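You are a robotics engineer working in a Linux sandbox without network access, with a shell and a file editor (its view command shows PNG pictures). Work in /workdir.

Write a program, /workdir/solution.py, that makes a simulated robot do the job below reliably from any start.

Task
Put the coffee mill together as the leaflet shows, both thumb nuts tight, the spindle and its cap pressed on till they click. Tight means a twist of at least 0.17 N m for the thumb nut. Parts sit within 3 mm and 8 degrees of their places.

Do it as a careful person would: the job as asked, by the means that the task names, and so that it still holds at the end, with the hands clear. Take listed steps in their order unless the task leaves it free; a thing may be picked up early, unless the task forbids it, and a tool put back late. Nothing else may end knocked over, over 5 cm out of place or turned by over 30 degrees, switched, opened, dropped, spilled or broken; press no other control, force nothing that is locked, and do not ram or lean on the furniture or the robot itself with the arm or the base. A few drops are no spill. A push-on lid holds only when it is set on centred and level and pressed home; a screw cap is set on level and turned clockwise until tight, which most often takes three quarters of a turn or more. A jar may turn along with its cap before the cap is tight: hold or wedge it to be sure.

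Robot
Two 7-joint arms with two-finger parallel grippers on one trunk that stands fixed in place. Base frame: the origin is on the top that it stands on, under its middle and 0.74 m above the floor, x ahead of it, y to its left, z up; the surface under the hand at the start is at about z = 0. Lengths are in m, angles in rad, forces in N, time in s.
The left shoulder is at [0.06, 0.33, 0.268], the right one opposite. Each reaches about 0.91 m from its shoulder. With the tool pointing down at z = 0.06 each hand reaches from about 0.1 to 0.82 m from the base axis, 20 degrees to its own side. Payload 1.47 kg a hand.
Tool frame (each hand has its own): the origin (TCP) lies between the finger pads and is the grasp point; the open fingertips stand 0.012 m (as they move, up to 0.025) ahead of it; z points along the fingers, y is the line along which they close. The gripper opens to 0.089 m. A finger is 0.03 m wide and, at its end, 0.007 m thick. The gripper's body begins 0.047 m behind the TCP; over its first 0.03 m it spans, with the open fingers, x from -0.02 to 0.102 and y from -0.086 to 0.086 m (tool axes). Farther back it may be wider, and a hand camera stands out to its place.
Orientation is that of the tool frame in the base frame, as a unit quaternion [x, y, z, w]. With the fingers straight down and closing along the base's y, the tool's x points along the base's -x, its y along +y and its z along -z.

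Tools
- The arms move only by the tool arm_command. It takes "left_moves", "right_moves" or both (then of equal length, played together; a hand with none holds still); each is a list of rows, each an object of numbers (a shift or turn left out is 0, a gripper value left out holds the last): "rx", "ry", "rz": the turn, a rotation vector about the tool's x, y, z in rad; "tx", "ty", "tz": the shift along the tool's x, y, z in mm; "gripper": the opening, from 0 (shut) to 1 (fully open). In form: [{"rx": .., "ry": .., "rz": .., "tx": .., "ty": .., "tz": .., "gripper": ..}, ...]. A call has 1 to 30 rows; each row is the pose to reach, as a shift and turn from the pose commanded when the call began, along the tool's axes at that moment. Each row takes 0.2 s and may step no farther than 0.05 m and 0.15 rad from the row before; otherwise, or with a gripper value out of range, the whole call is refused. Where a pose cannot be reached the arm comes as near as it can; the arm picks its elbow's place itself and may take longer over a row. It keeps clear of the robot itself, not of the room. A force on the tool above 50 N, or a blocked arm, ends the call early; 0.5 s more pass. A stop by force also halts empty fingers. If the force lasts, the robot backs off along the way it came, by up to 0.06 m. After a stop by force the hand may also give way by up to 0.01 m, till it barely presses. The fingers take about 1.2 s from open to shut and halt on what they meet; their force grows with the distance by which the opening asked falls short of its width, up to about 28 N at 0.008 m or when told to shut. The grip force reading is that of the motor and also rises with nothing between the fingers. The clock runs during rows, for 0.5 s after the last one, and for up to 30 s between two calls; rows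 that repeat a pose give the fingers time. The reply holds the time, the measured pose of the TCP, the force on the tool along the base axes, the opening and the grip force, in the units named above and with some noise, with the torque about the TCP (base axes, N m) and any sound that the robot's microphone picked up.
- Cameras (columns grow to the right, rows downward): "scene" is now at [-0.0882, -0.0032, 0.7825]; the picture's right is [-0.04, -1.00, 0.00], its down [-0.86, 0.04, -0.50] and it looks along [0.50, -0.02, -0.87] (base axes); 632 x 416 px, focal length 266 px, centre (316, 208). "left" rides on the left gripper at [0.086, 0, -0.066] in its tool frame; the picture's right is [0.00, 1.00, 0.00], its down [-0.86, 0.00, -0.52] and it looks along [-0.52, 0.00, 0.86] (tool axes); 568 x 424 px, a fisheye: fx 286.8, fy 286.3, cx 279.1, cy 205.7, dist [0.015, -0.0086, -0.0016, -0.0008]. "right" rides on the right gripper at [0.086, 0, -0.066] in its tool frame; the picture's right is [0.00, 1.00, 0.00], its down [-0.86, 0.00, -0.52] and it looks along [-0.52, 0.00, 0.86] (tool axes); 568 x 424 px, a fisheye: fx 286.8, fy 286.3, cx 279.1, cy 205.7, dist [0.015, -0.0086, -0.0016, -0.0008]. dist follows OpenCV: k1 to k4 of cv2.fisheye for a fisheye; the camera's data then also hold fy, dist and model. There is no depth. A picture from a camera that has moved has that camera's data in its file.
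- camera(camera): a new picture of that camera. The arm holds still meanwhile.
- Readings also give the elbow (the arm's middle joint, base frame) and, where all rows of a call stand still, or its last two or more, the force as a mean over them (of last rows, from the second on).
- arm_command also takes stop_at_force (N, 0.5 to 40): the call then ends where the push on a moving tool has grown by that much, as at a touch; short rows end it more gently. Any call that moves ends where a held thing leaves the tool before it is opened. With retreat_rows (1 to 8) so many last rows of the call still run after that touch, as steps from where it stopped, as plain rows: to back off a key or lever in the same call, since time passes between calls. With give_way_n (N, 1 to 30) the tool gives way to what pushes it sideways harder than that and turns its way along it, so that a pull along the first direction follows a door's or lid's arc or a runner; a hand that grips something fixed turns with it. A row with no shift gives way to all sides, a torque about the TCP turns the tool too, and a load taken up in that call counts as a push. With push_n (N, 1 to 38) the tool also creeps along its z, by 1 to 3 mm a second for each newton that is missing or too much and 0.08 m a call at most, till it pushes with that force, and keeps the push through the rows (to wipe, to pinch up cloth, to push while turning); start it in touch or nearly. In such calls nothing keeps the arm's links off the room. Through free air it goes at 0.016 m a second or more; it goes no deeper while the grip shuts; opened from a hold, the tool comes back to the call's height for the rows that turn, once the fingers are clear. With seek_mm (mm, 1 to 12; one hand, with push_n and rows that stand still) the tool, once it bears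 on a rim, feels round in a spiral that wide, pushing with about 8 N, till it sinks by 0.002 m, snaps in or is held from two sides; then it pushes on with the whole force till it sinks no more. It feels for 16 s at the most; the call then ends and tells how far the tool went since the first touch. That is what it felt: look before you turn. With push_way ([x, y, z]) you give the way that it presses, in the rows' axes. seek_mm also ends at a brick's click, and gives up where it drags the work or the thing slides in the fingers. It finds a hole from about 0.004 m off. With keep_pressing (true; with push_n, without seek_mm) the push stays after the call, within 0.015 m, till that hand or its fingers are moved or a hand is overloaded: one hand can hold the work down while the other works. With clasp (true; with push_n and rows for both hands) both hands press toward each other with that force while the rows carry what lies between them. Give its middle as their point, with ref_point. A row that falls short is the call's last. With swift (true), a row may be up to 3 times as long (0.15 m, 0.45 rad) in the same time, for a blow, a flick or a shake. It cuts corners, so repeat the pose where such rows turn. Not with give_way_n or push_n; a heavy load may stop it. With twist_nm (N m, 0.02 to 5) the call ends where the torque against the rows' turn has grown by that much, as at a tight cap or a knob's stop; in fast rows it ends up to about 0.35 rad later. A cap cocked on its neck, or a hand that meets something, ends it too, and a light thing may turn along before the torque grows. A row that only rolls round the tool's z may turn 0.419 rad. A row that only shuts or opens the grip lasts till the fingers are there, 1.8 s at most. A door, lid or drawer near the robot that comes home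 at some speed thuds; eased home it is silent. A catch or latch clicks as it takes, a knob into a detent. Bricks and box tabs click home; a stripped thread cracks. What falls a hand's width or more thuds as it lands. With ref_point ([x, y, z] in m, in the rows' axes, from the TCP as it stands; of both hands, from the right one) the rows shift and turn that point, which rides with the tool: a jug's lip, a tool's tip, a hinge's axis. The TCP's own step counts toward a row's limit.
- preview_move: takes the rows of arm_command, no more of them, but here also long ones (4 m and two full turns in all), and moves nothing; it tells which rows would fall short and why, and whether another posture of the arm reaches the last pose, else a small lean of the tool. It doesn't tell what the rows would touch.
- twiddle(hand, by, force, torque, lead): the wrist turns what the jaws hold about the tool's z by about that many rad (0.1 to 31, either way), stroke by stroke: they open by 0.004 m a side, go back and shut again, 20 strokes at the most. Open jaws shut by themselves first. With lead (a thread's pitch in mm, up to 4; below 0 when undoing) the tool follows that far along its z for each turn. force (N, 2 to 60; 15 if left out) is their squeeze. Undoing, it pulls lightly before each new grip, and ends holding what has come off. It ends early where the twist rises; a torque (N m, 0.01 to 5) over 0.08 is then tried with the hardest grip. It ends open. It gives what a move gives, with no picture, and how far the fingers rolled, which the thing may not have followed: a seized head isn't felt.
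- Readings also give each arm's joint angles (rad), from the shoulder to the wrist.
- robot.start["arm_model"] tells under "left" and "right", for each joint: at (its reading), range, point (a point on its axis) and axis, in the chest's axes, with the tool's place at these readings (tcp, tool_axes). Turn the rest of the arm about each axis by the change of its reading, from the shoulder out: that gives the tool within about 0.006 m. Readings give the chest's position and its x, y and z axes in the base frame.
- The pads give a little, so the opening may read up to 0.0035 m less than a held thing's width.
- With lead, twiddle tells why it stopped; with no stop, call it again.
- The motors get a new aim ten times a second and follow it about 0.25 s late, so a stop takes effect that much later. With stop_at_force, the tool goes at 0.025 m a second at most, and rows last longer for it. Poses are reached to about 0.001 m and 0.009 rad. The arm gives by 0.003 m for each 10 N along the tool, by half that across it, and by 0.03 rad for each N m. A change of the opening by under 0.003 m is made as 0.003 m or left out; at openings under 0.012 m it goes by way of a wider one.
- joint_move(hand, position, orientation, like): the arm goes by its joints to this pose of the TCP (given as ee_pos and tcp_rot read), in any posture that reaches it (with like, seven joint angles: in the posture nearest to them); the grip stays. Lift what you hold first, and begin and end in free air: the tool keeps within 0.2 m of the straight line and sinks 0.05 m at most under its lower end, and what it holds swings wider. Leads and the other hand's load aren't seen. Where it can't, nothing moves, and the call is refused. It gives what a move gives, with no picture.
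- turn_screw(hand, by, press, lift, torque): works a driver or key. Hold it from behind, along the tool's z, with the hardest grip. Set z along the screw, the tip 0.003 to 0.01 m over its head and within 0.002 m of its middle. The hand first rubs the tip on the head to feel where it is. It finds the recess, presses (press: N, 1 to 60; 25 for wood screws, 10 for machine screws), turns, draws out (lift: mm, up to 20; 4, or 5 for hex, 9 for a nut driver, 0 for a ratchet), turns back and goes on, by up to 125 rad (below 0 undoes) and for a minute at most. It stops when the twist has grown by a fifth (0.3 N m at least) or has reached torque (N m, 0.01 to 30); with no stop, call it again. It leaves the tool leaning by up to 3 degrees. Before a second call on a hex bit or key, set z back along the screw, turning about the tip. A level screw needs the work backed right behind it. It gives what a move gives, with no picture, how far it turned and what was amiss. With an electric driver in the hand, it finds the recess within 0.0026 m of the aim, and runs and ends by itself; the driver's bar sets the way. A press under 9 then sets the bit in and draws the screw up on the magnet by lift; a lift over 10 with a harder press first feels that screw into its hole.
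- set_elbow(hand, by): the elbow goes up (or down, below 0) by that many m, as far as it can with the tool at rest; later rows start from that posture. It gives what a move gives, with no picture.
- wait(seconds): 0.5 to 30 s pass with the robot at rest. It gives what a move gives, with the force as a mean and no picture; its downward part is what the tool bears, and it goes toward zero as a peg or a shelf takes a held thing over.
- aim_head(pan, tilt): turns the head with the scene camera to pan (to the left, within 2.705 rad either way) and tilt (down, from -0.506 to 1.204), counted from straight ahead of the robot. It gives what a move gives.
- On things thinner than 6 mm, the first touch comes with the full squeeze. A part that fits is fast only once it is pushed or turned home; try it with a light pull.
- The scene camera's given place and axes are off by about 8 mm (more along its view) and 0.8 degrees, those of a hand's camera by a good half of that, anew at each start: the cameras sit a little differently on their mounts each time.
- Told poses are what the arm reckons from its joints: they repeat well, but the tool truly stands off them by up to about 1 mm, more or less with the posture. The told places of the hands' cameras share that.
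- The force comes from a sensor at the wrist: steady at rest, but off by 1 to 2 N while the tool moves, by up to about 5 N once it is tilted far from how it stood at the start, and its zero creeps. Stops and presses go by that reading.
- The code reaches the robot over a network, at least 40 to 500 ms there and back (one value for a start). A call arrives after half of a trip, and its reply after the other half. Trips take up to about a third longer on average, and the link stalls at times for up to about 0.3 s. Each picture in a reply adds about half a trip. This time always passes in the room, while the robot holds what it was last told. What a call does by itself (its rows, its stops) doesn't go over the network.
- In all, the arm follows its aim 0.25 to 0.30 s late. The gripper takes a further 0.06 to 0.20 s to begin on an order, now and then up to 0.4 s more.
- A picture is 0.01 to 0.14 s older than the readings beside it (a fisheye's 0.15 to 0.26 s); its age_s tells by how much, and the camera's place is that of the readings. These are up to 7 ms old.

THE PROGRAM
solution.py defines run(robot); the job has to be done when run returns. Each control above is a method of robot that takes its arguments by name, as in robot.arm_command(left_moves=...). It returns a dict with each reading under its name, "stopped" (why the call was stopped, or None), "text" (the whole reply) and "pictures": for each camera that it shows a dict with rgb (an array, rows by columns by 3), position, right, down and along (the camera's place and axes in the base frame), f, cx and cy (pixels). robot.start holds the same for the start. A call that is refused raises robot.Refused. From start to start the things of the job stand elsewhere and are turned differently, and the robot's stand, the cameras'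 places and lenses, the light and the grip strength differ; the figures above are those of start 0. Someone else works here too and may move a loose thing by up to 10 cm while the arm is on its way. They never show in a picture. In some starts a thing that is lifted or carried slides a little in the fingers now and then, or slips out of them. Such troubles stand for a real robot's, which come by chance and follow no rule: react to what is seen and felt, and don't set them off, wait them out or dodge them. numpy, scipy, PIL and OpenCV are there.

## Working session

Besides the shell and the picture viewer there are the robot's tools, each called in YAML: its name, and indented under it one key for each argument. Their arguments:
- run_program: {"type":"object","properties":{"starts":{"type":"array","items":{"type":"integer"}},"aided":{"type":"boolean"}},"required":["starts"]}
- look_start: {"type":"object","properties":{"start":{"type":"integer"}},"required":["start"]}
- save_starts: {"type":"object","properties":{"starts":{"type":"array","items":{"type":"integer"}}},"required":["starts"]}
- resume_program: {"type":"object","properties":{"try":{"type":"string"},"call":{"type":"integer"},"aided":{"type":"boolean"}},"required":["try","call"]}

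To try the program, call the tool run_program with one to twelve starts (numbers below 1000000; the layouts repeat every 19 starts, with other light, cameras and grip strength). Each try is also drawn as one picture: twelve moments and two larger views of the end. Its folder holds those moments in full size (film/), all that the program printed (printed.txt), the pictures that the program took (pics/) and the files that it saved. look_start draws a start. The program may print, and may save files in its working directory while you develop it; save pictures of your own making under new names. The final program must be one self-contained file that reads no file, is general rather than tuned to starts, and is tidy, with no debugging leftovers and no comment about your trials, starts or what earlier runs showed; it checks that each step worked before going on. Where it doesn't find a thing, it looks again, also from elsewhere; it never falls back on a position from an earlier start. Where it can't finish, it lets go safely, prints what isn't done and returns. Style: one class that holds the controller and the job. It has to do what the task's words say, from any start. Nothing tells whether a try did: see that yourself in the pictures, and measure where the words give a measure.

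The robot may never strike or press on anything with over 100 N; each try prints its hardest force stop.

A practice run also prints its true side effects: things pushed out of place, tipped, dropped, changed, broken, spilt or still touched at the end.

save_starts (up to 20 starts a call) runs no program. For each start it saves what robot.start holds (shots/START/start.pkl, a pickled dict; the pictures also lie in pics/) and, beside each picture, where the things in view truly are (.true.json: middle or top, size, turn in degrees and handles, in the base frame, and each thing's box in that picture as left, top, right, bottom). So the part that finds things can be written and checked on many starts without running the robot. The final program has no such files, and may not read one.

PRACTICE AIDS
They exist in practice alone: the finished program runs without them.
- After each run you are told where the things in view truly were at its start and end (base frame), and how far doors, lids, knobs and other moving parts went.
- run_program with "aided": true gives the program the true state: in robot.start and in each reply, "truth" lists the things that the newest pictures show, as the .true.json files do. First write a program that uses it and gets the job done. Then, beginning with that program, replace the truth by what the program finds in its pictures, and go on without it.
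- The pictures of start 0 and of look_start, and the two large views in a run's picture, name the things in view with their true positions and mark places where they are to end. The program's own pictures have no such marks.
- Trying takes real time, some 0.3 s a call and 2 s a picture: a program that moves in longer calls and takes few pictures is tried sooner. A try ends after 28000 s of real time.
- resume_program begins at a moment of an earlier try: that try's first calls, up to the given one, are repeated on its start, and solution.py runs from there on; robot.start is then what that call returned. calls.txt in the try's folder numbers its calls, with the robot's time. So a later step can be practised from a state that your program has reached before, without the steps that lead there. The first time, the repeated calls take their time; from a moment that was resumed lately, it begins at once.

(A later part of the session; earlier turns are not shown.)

```bash
cd /workdir && cat src/a_head.py src/c_parts.py src/d_zcolour.py
```

```text
import itertools
import re
from collections import Counter
from contextlib import suppress
from functools import lru_cache
from types import SimpleNamespace as Record

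import cv2
import numpy as np
from scipy import ndimage, optimize, spatial
from scipy.spatial.transform import Rotation

EX, EY, EZ = np.eye(3)
DEG = np.pi / 180


# ---------------------------------------------------------------- rigid motions

def pose(at=(0, 0, 0), axes=None):
    T = np.eye(4)
    T[:3, 3] = at
    if axes is not None:
        T[:3, :3] = axes
    return T


def turn(vector):
    return Rotation.from_rotvec(np.asarray(vector, float)).as_matrix()


def turn_of(R):
    return Rotation.from_matrix(R[:3, :3]).as_rotvec()


def spin(vector):
    return pose(axes=turn(vector))


def shifted(T, by):
    return pose(by) @ T


def nudged(T, step):
    """T shifted by step[:3] and turned by step[3:], both along its own axes."""
    return T @ pose(step[:3], turn(step[3:]))


def inverse(T):
    return pose(-T[:3, :3].T @ T[:3, 3], T[:3, :3].T)


def step_between(A, B):
    D = inverse(A) @ B
    return np.r_[D[:3, 3], turn_of(D)]


def apply(T, points):
    return np.asarray(points, float) @ T[:3, :3].T + T[:3, 3]


def length(v):
    return np.sqrt(np.sum(np.square(v), -1))


def unit(v):
    v = np.asarray(v, float)
    return v / (length(v)[..., None] + 1e-12)


def level_way(heading):
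    return np.array([np.cos(heading), np.sin(heading), 0.0])


def heading_of(v):
    return np.arctan2(v[1], v[0])


def angle_between(a, b):
    return np.arccos(np.clip(unit(a) @ unit(b), -1, 1))


def swing(a, b):
    """The least turn that takes direction a to direction b."""
    axis = np.cross(a, b)
    if length(axis) < 1e-9:
        axis = np.cross(a, EX if abs(unit(a)[0]) < 0.9 else EY)
    return turn(unit(axis) * angle_between(a, b))


def upright(T, height=0.0):
    """The level pose at this height that is most like T."""
    return pose((T[0, 3], T[1, 3], height), turn(EZ * heading_of(T[:3, 0])))


def tool_axes(heading, lean=0.0):
    """Fingers down, the camera's side toward heading; lean tips the wrist toward that side."""
    x = level_way(heading)
    return np.c_[x, np.cross(-EZ, x), -EZ] @ turn(-lean * EY)


# ---------------------------------------------------------------- the mill and what lies around it

POST = 44.0
BOARD = block((-125, 125), (-110, 110), (0, 8), "blue")
KNOB = pose((0, 0, 17.5)) @ spin(-EY * np.pi / 2)

# The case's x runs from post to post and its drawer opens toward -y. Each part's z points up as it
# is to sit, from its underside.
SHAPES = {
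    "case": shape(
        block((-64.7, 64.7), (-64.7, 64.7), (5, 11), "green"),
        block((-52.3, -29.6), (-51.5, 51.5), (11, 53.8), "green"),
        block((29.6, 52.3), (-51.5, 51.5), (11, 53.8), "green"),
        block((-29.6, 29.6), (40, 51.5), (11, 53.8), "green"),
        block((-55.75, 55.75), (-55.75, 55.75), (53.8, 60.2), "green"),
        tube((60.2, 71.4), 30.7, "dark", bore=24.9),
        tube((60.2, 71.4), 8.65, "dark", bore=4.2),
        *[tube((60.2, 142.9), 2.6, "steel", frame=pose((x, 0, 0))) for x in (-POST, POST)], gap=3),
    "drawer": shape(
        block((-19, 67), (-28, 28), (0, 3.5), "wood"),
        block((-19, 67), (-28, -24.7), (3.5, 36.5), "wood"),
        block((-19, 67), (24.7, 28), (3.5, 36.5), "wood"),
        block((63.7, 67), (-24.7, 24.7), (3.5, 36.5), "wood"),
        block((-19, -15.7), (-24.7, 24.7), (3.5, 36.5), "wood"),
        block((-24, -19), (-29, 29), (0, 38), "brown"),
        tube((24, 32.5), 3.4, "brass", frame=KNOB), tube((32.5, 41.5), 7.3, "brass", frame=KNOB), gap=3),
    "spindle": shape(tube((0, 109.5), 3.8, "steel"), gap=2),
    "cone": shape(tube((0, 14.7), (15, 9.3), "dark", bore=4.6), tube((14.7, 23.8), 9.2, "dark", bore=4.6)),
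    "ring": shape(tube((0, 23.8), 23.8, "steel", bore=18.7), gap=2),
    "spring": shape(tube((0, 21.2), 6.9, "steel", bore=4.9)),
    "washer": shape(tube((0, 3.6), 11.8, "brass", bore=4.8)),
    "hopper": shape(tube((0, 14), 30.1, "copper", bore=24.6), tube((14, 50.4), 30.1, "copper", bore=28.3),
                    gap=2.5),
    "bridge": shape(drilled(block((-56.3, 56.3), (-12, 12), (0, 6.8), "green"),
                            (-POST, 3.7), (0, 4.6), (POST, 3.7)), gap=2),
    "nut": shape(tube((0, 4), 6.5, "brass", bore=3.4), tube((4, 14), 12.1, "brass", bore=3.4)),
    "collar": shape(tube((0, 17.6), 14.9, "dark", bore=4.6)),
    "crank": shape(tube((0, 11.8), 9.9, "steel", bore=4.4), block((8, 82.6), (-5, 5), (3, 5.5), "steel"),
                   tube((5.5, 25), 2.7, "steel", frame=pose((76, 0, 0))), gap=2),
    "cap": shape(tube((0, 10.6), 8.55, "brass", bore=4), tube((10.6, 13.2), 6.5, "brass"),
                 tube((13.2, 16.8), (8.55, 5.5), "brass")),
    "grip": shape(tube((0, 12), (9.5, 8.4), "brown", bore=3.3), tube((12, 23.3), (8.4, 12.25), "brown"),
                  tube((23.3, 30.2), 12.25, "brown"), tube((30.2, 35), (12.25, 7), "brown")),
    "board": shape(BOARD, gap=4),
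    "burr board": shape(
        BOARD, tube((8, 33.5), 13, "blue", bore=4.6, frame=pose((80, 80, 0))),
        tube((8, 18), 3.5, "blue", frame=pose((-5, 5, 0))), tube((8, 19.5), 3.5, "blue", frame=pose((-5, -70, 0))),
        tube((8, 16), 7, "blue", frame=pose((-5, -70, 0))), gap=4),
    "crank board": shape(
        BOARD, *[block((x - 2.7, x + 2.7), (y - 15, y + 15), (8, 16), "blue")
                 for x, y in ((-67, 80), (-23, 80), (-84, -70), (-22, -70))],
        tube((8, 20), 2.4, "blue", frame=pose((85, -69, 0))), gap=4),
    "table": shape(block((-403, 403), (-603, 603), (-1, 0), "wood"), gap=20),
    "leaflet": shape(*placed([block((0, 1), (-210, 210), (0, 302), "paper")], spin(EY * 29.3 * DEG)), gap=10),
}

# The parts that come on a stand of their own, with their places on each board.
STANDS = {"burr board": {"spindle": (80, 80, 8), "spring": (-5, 5, 8), "washer": (-5, -70, 16)},
          "crank board": {"bridge": (-45, 80, 16)}}

# The leaflet's steps in order: where each part is to sit on the case, and the heights of its underside
# at which it has to pass a rim on its way down.
STEPS = {name: Record(kind=name.split()[-1], pose=pose(at, turn(EZ * np.pi / 2 * (name == "drawer"))),
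                      rims=np.array([*rims, at[2]]) - at[2], way=max([*rims, at[2]]) - at[2])
         for name, at, *rims in (
             ("drawer", (0, -33, 12)), ("spindle", (0, 0, 60), 71.4), ("cone", (0, 0, 72), 169.5),
             ("ring", (0, 0, 60.3), 169.5, 71.4), ("spring", (0, 0, 96), 169.5), ("washer", (0, 0, 117.6), 169.5),
             ("hopper", (0, 0, 72), 169.5, 83), ("bridge", (0, 0, 122.3), 169.5, 143),
             ("first nut", (-POST, 0, 135.2), 143), ("second nut", (POST, 0, 135.2), 143),
             ("collar", (0, 0, 129.4), 169.5), ("crank", (0, 0, 147.3), 169.5), ("cap", (0, 0, 160.3), 169.5),
             ("grip", (76, 0, 152.8), 172.3))}
HOVER = 19.0

# How far the drawer stands out when it is set on the case's ledge, and when it is let go.
ALL_OUT, HALF_OUT = 95.0, 41.0
GRIP_SEAT = inverse(STEPS["crank"].pose) @ STEPS["grip"].pose
HUB = pose(5.9 * EZ)

# The crank's hub has play on the spindle, so its arm hangs by these angles: bare, and under the cap.
BARE_DROOP, CAPPED_DROOP = 5.5 * DEG, 2.4 * DEG

# The posts' pitch, the height of a thumb nut that is down on the bridge, and the twist to tighten it to.
PITCH, NUT_DOWN, TIGHT = 1.0, 129.2, 0.25

# The parts that click home, with the forces to try on them while they are in the fingers.
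PRESSES = {"spindle": (18,), "cap": (12, 18)}

# Where each part is held: its width between the fingers, and the heights that have this width.
WAISTS = {"drawer": (56.3, 8, 36), "spindle": (8, 52, 100), "cone": (18.4, 18, 23.8), "ring": (47.6, 0, 23.8),
          "spring": (14, 0, 22), "washer": (23.6, 0, 3.6), "hopper": (60.2, 0, 50), "bridge": (24, 0, 6.8),
          "nut": (24.2, 4, 14), "collar": (29.8, 0, 17.6), "crank": (19.8, 0, 11.8), "cap": (17.1, 0, 13),
          "grip": (24.5, 22, 31)}
CONE_FOOT = 29.5, 0, 5.5
SAME_BOTH_ENDS = ("spindle", "ring", "spring", "washer", "collar", "bridge")


def middle_of(part):
    return apply(part.pose, SHAPES[part.kind].middle)


def top_of(part):
    hull = apply(part.pose, SHAPES[part.kind].hull)
    return hull[hull[:, 2] > hull[:, 2].max() - 1].mean(0)


def end_over_end(kind):
    middle = pose(SHAPES[kind].middle)
    return middle @ spin(EY * np.pi) @ inverse(middle)


def hanging_crank(heading, droop):
    """The crank's pose on the case, with the rim of its hub on the collar."""
    return STEPS["crank"].pose @ pose(9.9 * droop * EZ) @ HUB @ spin(heading * EZ) @ spin(droop * EY) @ inverse(HUB)


def odd_tilts(kind):
    """The tilts besides upright at which a part may be found."""
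    return {"drawer": (10, -10), "crank": (11, -7, 180, 90, -90), "bridge": (90,), "spindle": (90,),
            "spring": (30, 90), "washer": (20,), "hopper": (12, 90, 180), "ring": (18, 90),
            "collar": (24, 48, 90)}.get(kind, (24, 48, 90, 180))
# ---------------------------------------------------------------- colours

# Each stuff's brightness, redness and blueness against the table's wood, and how widely they stray.
COLOURS = {"table": ((0, 0, 0), (0.16, 0.04, 0.06)), "shade": ((-0.3, 0, 0), (0.12, 0.03, 0.05)),
           "blue": ((-0.1, -0.47, 0.55), (0.3, 0.09, 0.11)),
           "green": ((-0.5, -0.5, 0.0), (0.35, 0.13, 0.12)), "brass": ((0, 0.04, -0.6), (0.55, 0.1, 0.22)),
           "dark": ((-0.8, -0.15, 0.2), (0.35, 0.09, 0.11)), "steel": ((0, -0.18, 0.22), (0.55, 0.06, 0.08)),
           "brown": ((-0.6, 0.07, 0.0), (0.3, 0.08, 0.12)), "copper": ((-0.8, 0.5, -0.4), (0.6, 0.2, 0.25)),
           "wood": ((-0.35, 0.1, -0.17), (0.55, 0.05, 0.09))}


def tints(rgb):
    tone = np.log(rgb + 6)
    return np.stack([tone.mean(-1), tone[..., 0] - tone[..., 1], tone[..., 2] - tone[..., 1]], -1)


def likeness(view, stuff, pixels):
    """The odds that pixels show this stuff rather than the table or a board."""
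    if stuff not in view.fields:
        tint = tints(view.rgb) - view.wood

        def density(name):
            mean, spread = np.float32(COLOURS[name])
            return (1 + np.square((tint - mean) / spread) @ np.float32([0.2] * 3)) ** -4 / spread.prod()

        own, rivals = density(stuff), [name for name in ("table", "shade", "blue") if name != stuff]
        view.fields[stuff] = np.uint8(255 * own / (own + 6 + sum(map(density, rivals))) + 0.5)
    return sample(view.fields[stuff], pixels) / 255


@lru_cache(None)
def innards(kind):
    """Points inside a thing, away from its edges, by stuff."""
    points = {}
    for solid in SHAPES[kind].solids:
        drawn = apply(solid.frame, np.random.default_rng(0).uniform(-1, 1, (int(20 + solid.half.prod() ** 0.5), 3))
                      * solid.half)
        points.setdefault(solid.stuff, []).append(drawn[depth_in(solid, drawn) > 0.7])
    return {stuff: np.random.default_rng(0).permutation(np.concatenate(p))[:40] for stuff, p in points.items()}


def colour_match(view, kind, T, shifts):
    """How much of a thing, for each shift of its pose, shows its own colours."""
    return np.mean([likeness(view, stuff, project_shifted(view, apply(T, points), shifts)).mean(1)
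                    for stuff, points in innards(kind).items()], 0)


def rating(views, kind, T, shifts=np.zeros((1, 3)), blur=0.0):
    """How well a part at a pose suits the views in edges and colour, for each shift of the pose."""
    return sum(agreement(v, SHAPES[kind], T, shifts, blur) + 0.3 * colour_match(v, kind, T, shifts)
               for v in views) / len(views)


def attitudes(kind, tilts):
    """Turns of a part that tip its z by each of the tilts, toward all sides."""
    found = []
    for tilt in tilts:
        if not SHAPES[kind].round:
            headings = range(0, 180 if kind == "bridge" else 360, 8)
            axis = EY if kind == "crank" and abs(tilt) < 30 else EX
            found += [turn(EZ * a * DEG) @ turn(axis * tilt * DEG) for a in headings]
        else:
            count = int(1 + min(length(SHAPES[kind].hull).max(), 60) * 0.8 * abs(np.sin(tilt * DEG)))
            found += [turn(EZ * a * 2 * np.pi / count) @ turn(EY * tilt * DEG) for a in range(count)]
    return found
```

```bash
cd /workdir && cat src/i_parts.py src/j_search.py
```

```text
    # ------------------------------------------------------------ finding boards and parts

    def learn_wood(self, views):
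        """Takes each camera's picture of the table's wood as the measure for its colours."""
        spots = apply(self.table, grid((300, 450), 25))
        for hand in HANDS:
            pixels = [(view, project(view, spots)) for view in views if view.hand == hand]
            seen = np.concatenate([tints(sample(v.rgb, p[None]))[0, in_picture(v, p, 40)] for v, p in pixels])
            self.wood[hand] = np.median(seen[(seen[:, 1] > 0.03) & (seen[:, 2] < -0.06)], 0)
        for view in views:
            view.wood = self.wood[view.hand]

    def screens(self, view):
        """The solids that may hide a loose part from a view."""
        return view.blinds + [s for o in (*FRAME, *self.fixtures[:1], *self.mill()) for s in o.solids]

    def table_cells(self):
        return apply(self.table, grid((388, 592), 4) + 14 * EZ).reshape(-1, 195, 3)

    def table_map(self, views, stuff):
        """For each cell of the table, the odds that this stuff lies there."""
        cells = self.table_cells()
        total, weights = 0, 0.01
        for view in views:
            if "cells" not in view.fields:
                eye, pixels, coarse = view.camera[:3, 3], project(view, cells), cells[::3, ::3]
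                free = ~hidden(self.screens(view), coarse.reshape(-1, 3), eye).reshape(coarse.shape[:2])
                free = cv2.erode(cv2.resize(free.astype(np.float32), cells.shape[1::-1]), None) > 0.99
                sharpness = (300 * eye[2] / length(cells - eye) ** 2) ** 4
                weight = np.minimum(sharpness, 3) * free * in_picture(view, pixels, 8)
                view.fields["cells"] = np.float32(pixels), np.float32(weight)
            pixels, weight = view.fields["cells"]
            total, weights = total + weight * likeness(view, stuff, pixels), weights + weight
        return total / weights

    def views_of(self, point, views, count):
        """The views that show a point best, from different sides."""
        views = [v for v in views if in_picture(v, project(v, point), 25)]
        around = point + [[0, 0, 0], [9, 9, 0], [-9, 9, 0], [0, -12, 0]]
        views = [v for v in views if not hidden(self.screens(v), around, v.camera[:3, 3]).any()]
        chosen = []
        while views and len(chosen) < count:
            def cost(view):
                way = view.camera[:3, 3] - point
                alike = sum(max(0, 0.5 - angle_between(way, v.camera[:3, 3] - point)) for v in chosen)
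                return length(way) * (1 + alike + max(0, angle_between(way, EZ) - 0.7))
            costs = [cost(view) for view in views]
            if chosen and min(costs) > 620:
                break
            chosen.append(views.pop(int(np.argmin(costs))))
        return chosen

    def find_boards(self, views):
        """Finds the two blue boards, and the parts that are still on their stands."""
        cells = self.table_cells()
        labels, count = ndimage.label(ndimage.binary_opening(self.table_map(views, "blue") > 0.5, iterations=2))
        sizes = ndimage.sum_labels(labels > 0, labels, range(1, count + 1))
        patches = [cells[labels == k + 1, :2] for k in np.argsort(sizes)[::-1][:2] if sizes[k] > 1200]
        if len(patches) == 1 and len(patches[0]) > 4500:
            halves = patches[0][:, 1] > np.median(patches[0][:, 1])
            patches = [patches[0][halves], patches[0][~halves]]
        for patch in patches:
            (x, y), _, angle = cv2.minAreaRect(patch.astype(np.float32))
            seen = self.views_of(np.array([x, y, 8]), views, 4)
            poses = [pose((x, y, 0), turn(EZ * (angle + a + b) * DEG)) for a in (0, 90) for b in (-4, -2, 0, 2, 4)]
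            T = best_match(seen, SHAPES["board"], poses, grid(15, 3), 1.5)
            T = fit(seen, SHAPES["board"], T, sliding(4, 0.03), (4, 2)).pose
            options = []
            for kind, half in itertools.product(STANDS, (0, np.pi)):
                board = T @ spin(EZ * half)
                parts = [self.settle(k, board @ pose(at), views, on_stand=True) for k, at in STANDS[kind].items()]
                score = sum(agreement(v, SHAPES[kind], board, np.zeros((1, 3)))[0] / len(seen) for v in seen)
                options.append((score + 0.3 * max(p.score for p in parts), kind, board, parts))
            _, kind, board, parts = max(options, key=lambda option: option[0])
            self.boards.append(board)
            self.fixtures.append(moved(part_body(kind), board))
            self.stands += [(k, board @ pose(at)) for k, at in STANDS[kind].items()]
            self.loose += [part for part in parts if part.score > 0.5]

    def on_stands(self, kinds, views):
        """Parts of these kinds as they would be if they were on their stands."""
        return [self.settle(kind, T, views, on_stand=True) for kind, T in self.stands if kind in kinds]

    def rested(self, kind, T):
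        """A pose that is all but resting on flat ground, made to rest on it."""
        thing, axis = SHAPES[kind], T[:3, 2]
        if np.ptp(self.ground(apply(T, thing.hull))):
            return T
        if abs(axis[2]) < 0.08 and kind != "grip":
            T = pose(apply(T, thing.middle), swing(axis, axis * [1, 1, 0]) @ T[:3, :3]) @ pose(-thing.middle)
        hull = apply(T, thing.hull)
        gap = hull[:, 2].min() - self.ground(hull[0])
        return shifted(T, -gap * EZ) if abs(gap) < 4.5 else T

    def settle(self, kind, T, views, on_stand=False):
        """A part as the views show it near a pose; one that is all but level is taken as level."""
        thing = SHAPES[kind]
        views = self.views_of(apply(T, thing.middle), views, 4)
        if not views:
            return Record(kind=kind, pose=T, score=0.0, views=[], level=False, sure=False)
        about = 1e-4 if thing.round else 0.15
        level, doubt = on_stand, 0.2 * (len(views) == 1) - 0.15 * on_stand
        if not on_stand:
            T = fit(views, thing, T, [4, 4, 3, 0.25, 0.25, about], (4, 3, 2)).pose
            T = T @ end_over_end(kind) if kind in SAME_BOTH_ENDS and T[2, 2] < 0 else T
            hull, tilt = apply(T, thing.hull), angle_between(T[:3, 2], EZ)
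            under = self.ground(hull)
            play = 0.05 if np.ptp(under) else 0.085 if kind == "crank" else 0.3
            level = tilt < play and abs(hull[:, 2].min() - under.max()) < 4.5
            if level:
                T = pose(apply(T, thing.middle), upright(T)[:3, :3]) @ pose(-thing.middle)
                T[2, 3] = under.max()
            else:
                steady = np.ptp(under) > 0 or abs(np.sin(2 * tilt)) < 0.64 and (tilt > 1 or kind == "crank")
                doubt += (0.04 if steady else 0.15) + 0.05 * max(0, abs((hull[:, 2] - under).min()) - 1.2)
                if thing.round:
                    T = pose(T[:3, 3], turn(EZ * heading_of(T[:3, 2])) @ turn(EY * tilt))
        if level:
            T = fit(views, thing, T, sliding(2.5, about / 3), (3, 2)).pose
        score = float(rating(views, kind, T)[0] - doubt)
        score -= 0.2 * sum(k == kind and length(at - apply(T, thing.middle)) < 25 for k, at in self.doubts)
        return Record(kind=kind, pose=T if level else self.rested(kind, T), score=score, level=level,
                      views=[] if level else views, sure=on_stand or (level and score > 0.72 and len(views) > 1))

    def match(self, kind, at, views, tilts):
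        """The part of this kind, resting on the ground near a point, that suits the views best."""
        thing = SHAPES[kind]
        seen = self.views_of(at, views, 2 + thing.round)
        if not seen:
            return self.settle(kind, pose(at), [])
        found, size = [], length(thing.hull - thing.middle).max()
        for axes in attitudes(kind, tilts):
            T = pose(at, axes) @ pose(-thing.middle)
            shifts, hull = grid(6 + 0.6 * size, 1.8 + size / 40), apply(T, thing.hull[::len(thing.hull) // 40 + 1])
            rests = (self.ground(hull + shifts[:, None]) - hull[:, 2]).max(1)
            sunk = self.ground(at + shifts) - hull[:, 2].min()
            shifts[:, 2] = rests if thing.round or any(tilts) else (rests + sunk) / 2
            scores = rating(seen, kind, T, shifts, 0.6 + size / 70)
            found.append((scores.max(), shifted(T, shifts[np.argmax(scores)])))
        chosen = []
        for _, T in sorted(found, key=lambda item: -item[0]):
            if len(chosen) < 3 and all(length(step_between(T, other)[3:]) > 0.3 for other in chosen):
                chosen.append(T)
        return max((self.settle(kind, T, views) for T in chosen), key=lambda part: part.score)

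    def candidates(self, kind, views, count):
        """Points where the table shows a patch of a part's stuff and size that nothing known explains."""
        thing, cells = SHAPES[kind], self.table_cells()
        stuff = thing.solids[0].stuff
        odds = self.table_map(views, stuff)
        if kind == "ring":
            odds = np.maximum(odds, self.table_map(views, "dark"))
        x, y, _ = np.moveaxis(apply(inverse(self.leaflet), cells), -1, 0)
        odds[(np.abs(y) < 222) & (np.abs(x - 20) < 30)] = 0
        for known in self.loose:
            hull = apply(known.pose, SHAPES[known.kind].hull)
            if known.kind != "spindle" or not known.level:
                marks = apply(inverse(self.table), hull)[:, :2] / 4 + np.array(odds.shape[::-1]) // 2
                cv2.fillConvexPoly(odds, cv2.convexHull(marks.round().astype(np.int32)), 0)
        size = max(thing.solids[0].half[1], 7) / 4
        odds[:5] = odds[-5:] = odds[:, -5:] = 0
        response = cv2.GaussianBlur(odds, (0, 0), 0.6 * size) - cv2.GaussianBlur(odds, (0, 0), 1.8 * size)
        if thing.round and kind != "spindle":
            xx, xy, yy = (ndimage.gaussian_filter(odds, 0.8 * size, order) for order in ((0, 2), (1, 1), (2, 0)))
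            response -= 0.5 * size ** 2 * np.hypot(xx - yy, 2 * xy)
        for _ in range(count):
            best = np.unravel_index(np.argmax(response), response.shape)
            if response[best] > 0.04:
                yield cells[best]
            response[length(cells - cells[best]) < 6 * size + 12] = 0

    def missing(self):
        kinds = [step.kind for name, step in STEPS.items() if name not in self.built]
        for part in (*self.loose, *filter(None, self.held.values())):
            if part.kind in kinds:
                kinds.remove(part.kind)
        return kinds

    def admit(self, parts, least):
        """Takes the best of the parts found as known, if they are missed and stand in no other's place."""
        for part in sorted(parts, key=lambda p: -p.score):
            inside = apply(part.pose, np.concatenate(list(innards(part.kind).values())))
            taken = any(length(middle_of(p) - middle_of(part)) < 16
                        or np.mean(depth_in_any(placed(SHAPES[p.kind].solids, p.pose), inside) > 0) > 0.2
                        for p in self.loose)
            if part.score > least and part.kind in self.missing() and not taken:
                self.loose.append(part)

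    def find_parts(self, views):
        """Looks for the missing parts in the views: first standing as they should, then any way round."""
        found = []
        for kind in sorted(set(self.missing()), key=lambda k: SHAPES[k].round):
            found += [self.match(kind, at, views, (0,)) for at in self.candidates(kind, views, 3 + (kind == "nut"))]
        self.admit(found, 0.78)
        found += self.on_stands(self.missing(), views)
        for kind in sorted(set(self.missing())):
            for at in self.candidates(kind, views, 4):
                found += [self.match(kind, at, views, tilts) for tilts in ((0,), odd_tilts(kind))]
        self.admit(found, 0.5)
        print("  known", [(p.kind, round(p.score, 2), round(angle_between(p.pose[:3, 2], EZ) / DEG)) for p in self.loose if not p.sure], "missing", self.missing())
    # ------------------------------------------------------------ searching

    def scan(self, hand, places):
        """Views from above of places on the hand's side of the table."""
        return [view for x, y, heading, slant in places for view in self.look_at(
            hand, (x, y * SIDE[hand], 0), 320, heading * DEG * SIDE[hand], slant * DEG)]

    def survey(self):
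        """Finds the room, the case, the boards and the parts; the right arm, which has more room, goes first."""
        self.case, self.fixtures, self.boards, self.stands, self.loose = None, [], [], [], []
        for hand in HANDS:
            self.draw_in(hand)
        view = self.overview()
        self.find_room(view)
        self.case = self.spot_case(view)
        views = []
        for hand in ("right", "left"):
            views += self.study_case(hand) + self.scan(hand, MAIN_PLACES)
            self.refine_room(views)
        self.find_opening(views)
        self.learn_wood(views)
        self.find_boards(views)
        self.find_parts(views)
        self.unseen = []

    def look_round(self, point, distance, slant, count, subject=()):
        """Views of a point from different sides, by the hand that is nearer to it."""
        views = []
        for hand in sorted(HANDS, key=lambda h: length(shoulder(h) - point) + 400 * bool(self.held[h])):
            while len(views) < count:
                heading = heading_of(point - shoulder(hand)) + (-0.9, 0.9, 2.5)[len(views) % 3]
                more = self.look_at(hand, point, distance, heading, slant * DEG, views, subject)
                if not more:
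                    break
                views += more
        return views

    def lose(self, part):
        self.loose = [p for p in self.loose if p is not part]
        self.last_seen[part.kind] = middle_of(part)

    def doubt(self, part):
        """Makes it less likely that what was taken for a part is taken for it again."""
        self.doubts.append((part.kind, middle_of(part)))
        part.sure = False

    def fetch(self, name):
        """The loose part for a step; one that is missing is sought where it last was, then everywhere."""
        kind, views = STEPS[name].kind, []
        for places in (None, MAIN_PLACES, FAR_PLACES):
            if any(p.kind == kind for p in self.loose):
                break
            if places:
                views += [view for hand in HANDS for view in self.scan(hand, places)]
            elif kind in self.last_seen:
                views += self.look_round(self.last_seen[kind] * [1, 1, 0], 300, 22, 2)
            if views:
                known = len(self.loose)
                self.find_parts(views)
                for part in self.loose[known:]:
                    part.sure = False
        parts = [p for p in self.loose if p.kind == kind]
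        if not parts:
            self.doubts.clear()
            self.vain_searches[kind] += 1
            raise Trouble("the " + kind + " was not found")
        return min(parts, key=lambda p: (not p.level, length(middle_of(p) - self.case[:3, 3])))

    def inspect(self, part):
        """Looks at a part from near by, to learn for sure what it is and how it lies."""
        at = middle_of(part)
        views = self.look_round(at, 150 + 1.5 * length(SHAPES[part.kind].hull).max(), 35, 3, [part])
        self.lose(part)
        found = [self.settle(part.kind, part.pose, views), *self.on_stands([part.kind], views)]
        alike = {kind for kind in self.missing() if SHAPES[kind].solids[0].stuff == SHAPES[part.kind].solids[0].stuff}
        for kind in sorted(alike | {part.kind}):
            found += [self.match(kind, at, views, tilts) for tilts in ((0,), odd_tilts(kind))]
        print("  inspected", [(p.kind, round(p.score, 2), round(angle_between(p.pose[:3, 2], EZ) / DEG)) for p in found])
        best = max(found, key=lambda p: p.score + 0.1 * (p.kind == part.kind))
        best.sure = True
        least = max(0.45, (0.62 if SHAPES[best.kind].round else 0.53) - 0.08 * self.vain_searches[best.kind])
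        self.admit([best], least)
        if best.score <= least:
            self.doubt(part)
```

```bash
cd /workdir && cat src/k_handle.py src/f_zgrips.py
```

```text
    # ------------------------------------------------------------ planning a grip

    def site(self, hand, kind, T, way_in, spare, turns=None, without=()):
        """A place where a hand is to close on a part or let it go.

        way_in lists the shifts through which the hand comes, spare the openings beyond the waist
        that it may have, and turns the changes of the part's pose that do as well.
        """
        return Record(hand=hand, pose=T, way_in=way_in, spare=spare, turns=turns or turnings(kind), reach={},
                      obstacles=self.obstacles(hand, without))

    def upright_site(self, hand, kind, T, rise, spare=(9, 5), **options):
        way_in = [h * EZ for h in np.linspace(rise, 0, int(rise / 14) + 2)]
        return self.site(hand, kind, T, way_in, spare, **options)

    def place_site(self, hand, name, without=()):
        step = STEPS[name]
        if name != "drawer":
            return self.upright_site(hand, step.kind, self.seat(name), step.way + HOVER, without=without)
        way_in = [self.case[:3, :3] @ (0, HALF_OUT - out, up)
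                  for out, up in ((ALL_OUT, 60), (ALL_OUT, 30), (ALL_OUT, 0), (68, 0), (HALF_OUT, 0))]
        return self.site(hand, name, self.drawer_at(HALF_OUT), way_in, (9,), without=without)

    def rest_site(self, hand, part, spot, tilt):
        """A site just over a spot, for the part at this tilt and turned any way."""
        thing, poses = SHAPES[part.kind], []
        for side, axis in itertools.product({tilt, -tilt}, [EY, EX] if tilt and not thing.round else [EY]):
            T = spin(axis * side * DEG) @ pose(-thing.middle)
            T[2, 3] += 3 - apply(T, thing.hull)[:, 2].min()
            poses += [pose(spot, turn(EZ * a * DEG)) @ T for a in range(0, 360, 15)]
        return self.upright_site(hand, part.kind, poses[0], 45, (12, 7), without=[part],
                                 turns=[inverse(poses[0]) @ T for T in poses])

    def seat(self, name):
        """The pose in which a part is to sit."""
        return self.case @ (self.built["crank"].pose @ GRIP_SEAT if name == "grip" else STEPS[name].pose)

    def drawer_at(self, out, up=0.0, aside=0.0):
        return self.case @ shifted(STEPS["drawer"].pose, (aside, -out, up))

    def stance(self, site, grip):
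        """The best way to stand at a site with this grip, or None."""
        def reached(T):
            poses = [shifted(T, by) for by in (site.way_in[0] + 70 * EZ, site.way_in[0], 0 * EZ)]
            return T[2, 2] < (0.1 if T[2, 3] > 70 else -0.5) and self.posture(site.hand, poses, site.obstacles)

        goals = [site.pose @ turned @ grip.pose for turned in site.turns]
        if (grip.side, grip.lean) not in site.reach:
            plans = map(reached, goals)
            site.reach[grip.side, grip.lean] = sorted((plan.cost, k) for k, plan in enumerate(plans) if plan)
        best = None
        for awkward, k in site.reach[grip.side, grip.lean]:
            if best and best.cost < awkward + 0.12:
                break
            poses = [shifted(goals[k], by) for by in site.way_in]
            for extra in site.spare:
                opening = round(grip.width + extra)
                load = hand_body(opening)
                if clearance(load, poses[-1:], site.obstacles, 1) < 0.4:
                    continue
                gap = clearance(load, poses, site.obstacles[1:], 8)
                cost = awkward + 0.8 / (max(gap, 0) + 0.6) + 0.04 * (site.spare[0] - extra)
                if (gap >= 0.4 and (best is None or cost < best.cost) and reached(goals[k])
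                        and any(way_out(load, poses[0], h, site.obstacles) is not None for h in (220, 300))):
                    best = Record(cost=cost, turn=site.turns[k], opening=opening, goal=goals[k], first=poses[0])
                if gap > 3:
                    break
        return best

    def plan(self, part, target, choices=None, without=()):
        """The hand and grip with which a part is best taken from where it lies to a site, or None."""
        best = None
        for rank, hand in enumerate(sorted(HANDS, key=lambda h: length(shoulder(h) - part.pose[:3, 3]))):
            source = self.upright_site(hand, part.kind, part.pose, 55, (14, 9, 6), without=without)
            site = target(hand)
            for grip in choices or grips(part.kind):
                cost = grip.cost + 0.4 * rank
                if best and best.cost < cost + 0.3:
                    break
                pick = self.stance(source, grip)
                place = pick and self.stance(site, grip)
                if place and (best is None or cost + pick.cost + place.cost < best.cost):
                    best = Record(cost=cost + pick.cost + place.cost, hand=hand, grip=grip, pick=pick,
                                  end=site.pose @ place.turn, spot=None)
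        return best

    def ground(self, points):
        """The height of the table or board under points."""
        over = [np.all(np.abs(apply(inverse(T), points)[..., :2]) < BOARD.half[:2], -1) for T in self.boards]
        return 2 * BOARD.half[2] * np.any([np.zeros(np.shape(points)[:-1], bool), *over], 0)

    def drawer_path(self):
        """The drawer at places along its way into the case."""
        return [self.drawer_at(out, 0.5) for out in np.linspace(ALL_OUT, 0, 6)]

    def free_spots(self, part):
        """Flat, free places within easy reach where a part could be set down, the best ones first."""
        things, thing = self.things(), SHAPES[part.kind]
        if "drawer" not in self.built:
            things += [moved(part_body("drawer"), T) for T in self.drawer_path()]
        spots = apply(self.table, grid((320, 520), 20))
        gaps = spatial.cKDTree(np.concatenate([t.points[:, :2] for t in things])).query(spots[:, :2])[0]
        gaps -= length(thing.hull - thing.middle).max()
        reach = np.min([length(spots - shoulder(hand) * [1, 1, 0]) for hand in HANDS], 0)
        tall = [s for t in (*self.room, *self.fixtures[:1], *FRAME) for s in t.solids]
        cramped = np.maximum(0, 160 + depth_in_any(tall, spots + 200 * EZ))
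        cost = (length(spots - part.pose[:3, 3]) / 250 + np.abs(reach - 300) / 100 + 40 / np.clip(gaps, 1, 60)
                + np.maximum(0, 190 - length(spots - self.case[:3, 3])) / 50 + cramped / 30)
        x, y, _ = apply(inverse(self.leaflet), spots).T
        cost[(gaps < 8) | (spots[:, 0] < 120) | (x > -50) & (np.abs(y) < 280)] = np.inf
        spots[:, 2] = self.ground(spots)
        for _ in range(6):
            spot = spots[np.argmin(cost)]
            if np.isfinite(cost.min()):
                yield spot
            cost[length(spots - spot) < 90] = np.inf

    def drags(self, part):
        """Shifts by which a part could slide into the open, the best ones first; it is not to roll."""
        things, own = self.things([part]), part_body(part.kind)
        rims = np.concatenate([t.points for t in things])
        rims = spatial.cKDTree(rims[rims[:, 2] > apply(part.pose, own.points)[:, 2].min() + 3, :2])
        solids = [s for t in (*things, *self.room[1:]) for s in t.solids]
        raised, found = shifted(part.pose, 2 * EZ), []
        least = min(clearance(own, [raised], things, 1), 0) - 1
        for heading, distance in itertools.product(range(0, 360, 10), (25, 50, 75, 100)):
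            way = level_way(heading * DEG)
            if clearance(own, line(raised, shifted(raised, distance * way), 8), things, 1) > least:
                end = middle_of(part) + distance * way
                room = min(rims.query(end[:2])[0] / 35, 1) + min(-depth_in_any(solids, end + 65 * EZ) / 100, 1)
                rolling, upsetting = abs(np.cross(part.pose[:3, 2], way)[2]), part.pose[:3, 2] @ way
                found.append((distance / 400 + 0.5 * rolling + 0.1 * upsetting - room, distance * way))
        return [shift for _, shift in sorted(found, key=lambda item: item[0])]

    def plan_aside(self, part, name=None, without=()):
        """A plan to set a part down on a free spot, as near to upright as can be.

        With the name of its step, the spot is one from which it is easily taken on to its seat.
        """
        up, plans = part.pose[2, 2], []
        for tilt in rest_tilts(part.kind, up < -0.5):
            for spot in self.free_spots(part) if up < 0.5 or not tilt else ():
                plan = self.plan(part, lambda hand: self.rest_site(hand, part, spot, tilt),
                                 grips(part.kind, up < -0.5), without)
                if plan:
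                    there = Record(kind=part.kind, pose=upright(plan.end, spot[2]))
                    onward = name and tilt < 45 and self.plan(there, lambda hand: self.place_site(hand, name, [part]))
                    plan.spot, plan.onward = spot, onward.cost if onward else 20
                    if not name or tilt > 45 or plan.onward < 2:
                        return plan
                    plans.append(plan)
            if plans:
                return min(plans, key=lambda plan: plan.cost + plan.onward)
        return None

    def moves(self, name, part):
        """What could be moved next, the best first: the part to its seat, or it or another out of the way."""
        def straight(*without):
            return self.plan(part, lambda hand: self.place_site(hand, name, [part, *without]), without=without)

        others = [p for p in self.loose if p is not part]
        near = [p for p in others if length(middle_of(p) - middle_of(part)) < 100]
        if name == "drawer":
            gaps = [clearance(part_body(name), self.drawer_path(), [moved(part_body(p.kind), p.pose)], 60)
                    for p in others]
            yield from ((p, self.plan_aside(p), None) for p, gap in zip(others, gaps) if gap < 5)
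            near += [p for p, gap in zip(others, gaps) if gap < 60]
        direct = straight()
        aside = (not direct or direct.cost > 4.5) and self.plan_aside(part, name)
        if direct and not (aside and aside.onward < direct.cost - 1.5):
            yield part, direct, name
        elif not direct:
            yield from ((p, self.plan_aside(p), None) for p in near if straight(p))
        yield part, aside, None
        if straight(*near) or self.plan_aside(part, without=near):
            yield from ((p, self.plan_aside(p), None) for p in sorted(near, key=lambda p: p.kind in self.set_aside))
# ---------------------------------------------------------------- ways to hold a part

LEANS = (0, 9, 14, -14, 19, 25, -25, 35, -35, 45, -45, -55)


def turnings(kind):
    """The turns that leave a part as it is: about its own z and, for some, end over end."""
    step = 15 if SHAPES[kind].round else 180 if kind == "bridge" else 360
    flips = [np.eye(4), end_over_end(kind)] if kind in SAME_BOTH_ENDS else [np.eye(4)]
    return [flip @ spin(EZ * a * DEG) for flip in flips for a in range(0, 360, step)]


def rest_tilts(kind, from_below):
    """The tilts at which a part may be set down; one that is upside down is righted by stages."""
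    if kind == "spindle":
        return (90,)
    return (75, 90, 120) if from_below else (0, 35, 90) if kind == "crank" else (0, 90)


@lru_cache(None)
def grips(kind, from_below=False):
    """Tool poses in a part's frame that close across its waist, the best ones first.

    Each has its pivot: a frame between the pads, with the part's z and the fingers closing along y.
    """
    width, low, high = CONE_FOOT if from_below and kind == "cone" else WAISTS[kind]
    tip, span = tip_reach(width), high - low
    waist = np.outer(np.linspace(low, high, 49), EZ)
    flip = pose((low + high) * EZ, turn(np.pi * EY)) if from_below else np.eye(4)
    heights = [low - 3, low - 1.5, *(high - d for d in (48, 36, 27, 20, 15, 12, 9, 7, 5.5) if d < span), low]
    sides = np.arange(0, 360, {"crank": 30, "drawer": 180}.get(kind, 360)) * DEG
    lengthwise = itertools.product(sides, LEANS, heights, (0, 10, -10), [0])
    crosswise = itertools.product(sides, (65, -65, 78, -78, 90, -90, 104, -104), [(low + high) / 2],
                                  (0, -16) if kind == "crank" else (0, 10, -10), {min(width / 2 - 1.5, 7), 2})
    found = []
    for side, lean, height, aside, depth in (*lengthwise, *crosswise):
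        G = flip @ pose(height * EZ, tool_axes(side, lean * DEG)) @ pose((aside * np.sign(lean), 0, depth - tip))
        x, _, z = apply(inverse(G), waist).T
        between = (np.abs(x) < 14) & (z < tip + 0.01) & (z > tip - 36)
        overlap = span * between.mean()
        if (overlap >= min(3.5 if aside < -10 else 5, 0.9 * span) and (lean or not aside)
                and (span < 12 or height >= low)
                and clearance(hand_body(round(width + 2)), [G], [part_body(kind)], 1) > 0.2):
            firmness = min(overlap + max(0, low - height), 30)
            cost = (0.25 * bool(lean) + abs(lean) / 25 + 0.015 * abs(aside) + 5 / firmness
                    + 0.4 * abs(np.sin(side)) + 0.2 * (depth == 2))
            found.append(Record(pose=G, width=width, side=side, lean=lean, cost=cost, from_below=from_below,
                                pivot=pose(waist[between].mean(0), turn(side * EZ))))
    return sorted(found, key=lambda g: g.cost)


def fingertips_at(point):
    """Poses in which the shut fingers have their lowest edge at a point."""
    for heading, lean in itertools.product(range(0, 360, 30), (0, 20, -20, 35)):
        axes = tool_axes(heading * DEG, lean * DEG)
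        points = hand_body(0).points @ axes.T
        yield pose(point - points[points[:, 2] < points[:, 2].min() + 0.5].mean(0), axes)


def likely_hole(aims, landings, spread):
    """Where to try next, after a part aimed at some points has landed on a rim at others.

    The hole is near the first aim but under none of the landings, and since rims are rounded a part
    sinks the deeper the nearer to the hole it lands.
    """
    spots = grid(4, 0.2) + aims[0]

    def caught(at):
        return 0.85 * np.exp(-(length((spots - at)[:, :2]) / 0.65) ** 4)

    odds = (1 + length((spots - aims[0]) / [0.9, 0.55, 1] / spread) ** 2 / 6) ** -4
    for aim, at in zip(aims, landings):
        odds *= (1 - caught(at)) * (1 - 0.5 * caught(aim))
    heights = landings[:, 2]
    misses = heights - 0.65 * np.minimum(length((spots[:, None] - landings)[..., :2]), 3)
    odds *= 0.2 + np.exp(len(heights) * (heights.var() - misses.var(1)) / (2 * 0.38 ** 2))
    return max(spots[odds >= 0.05 * odds.max()], key=lambda spot: odds @ caught(spot))
```

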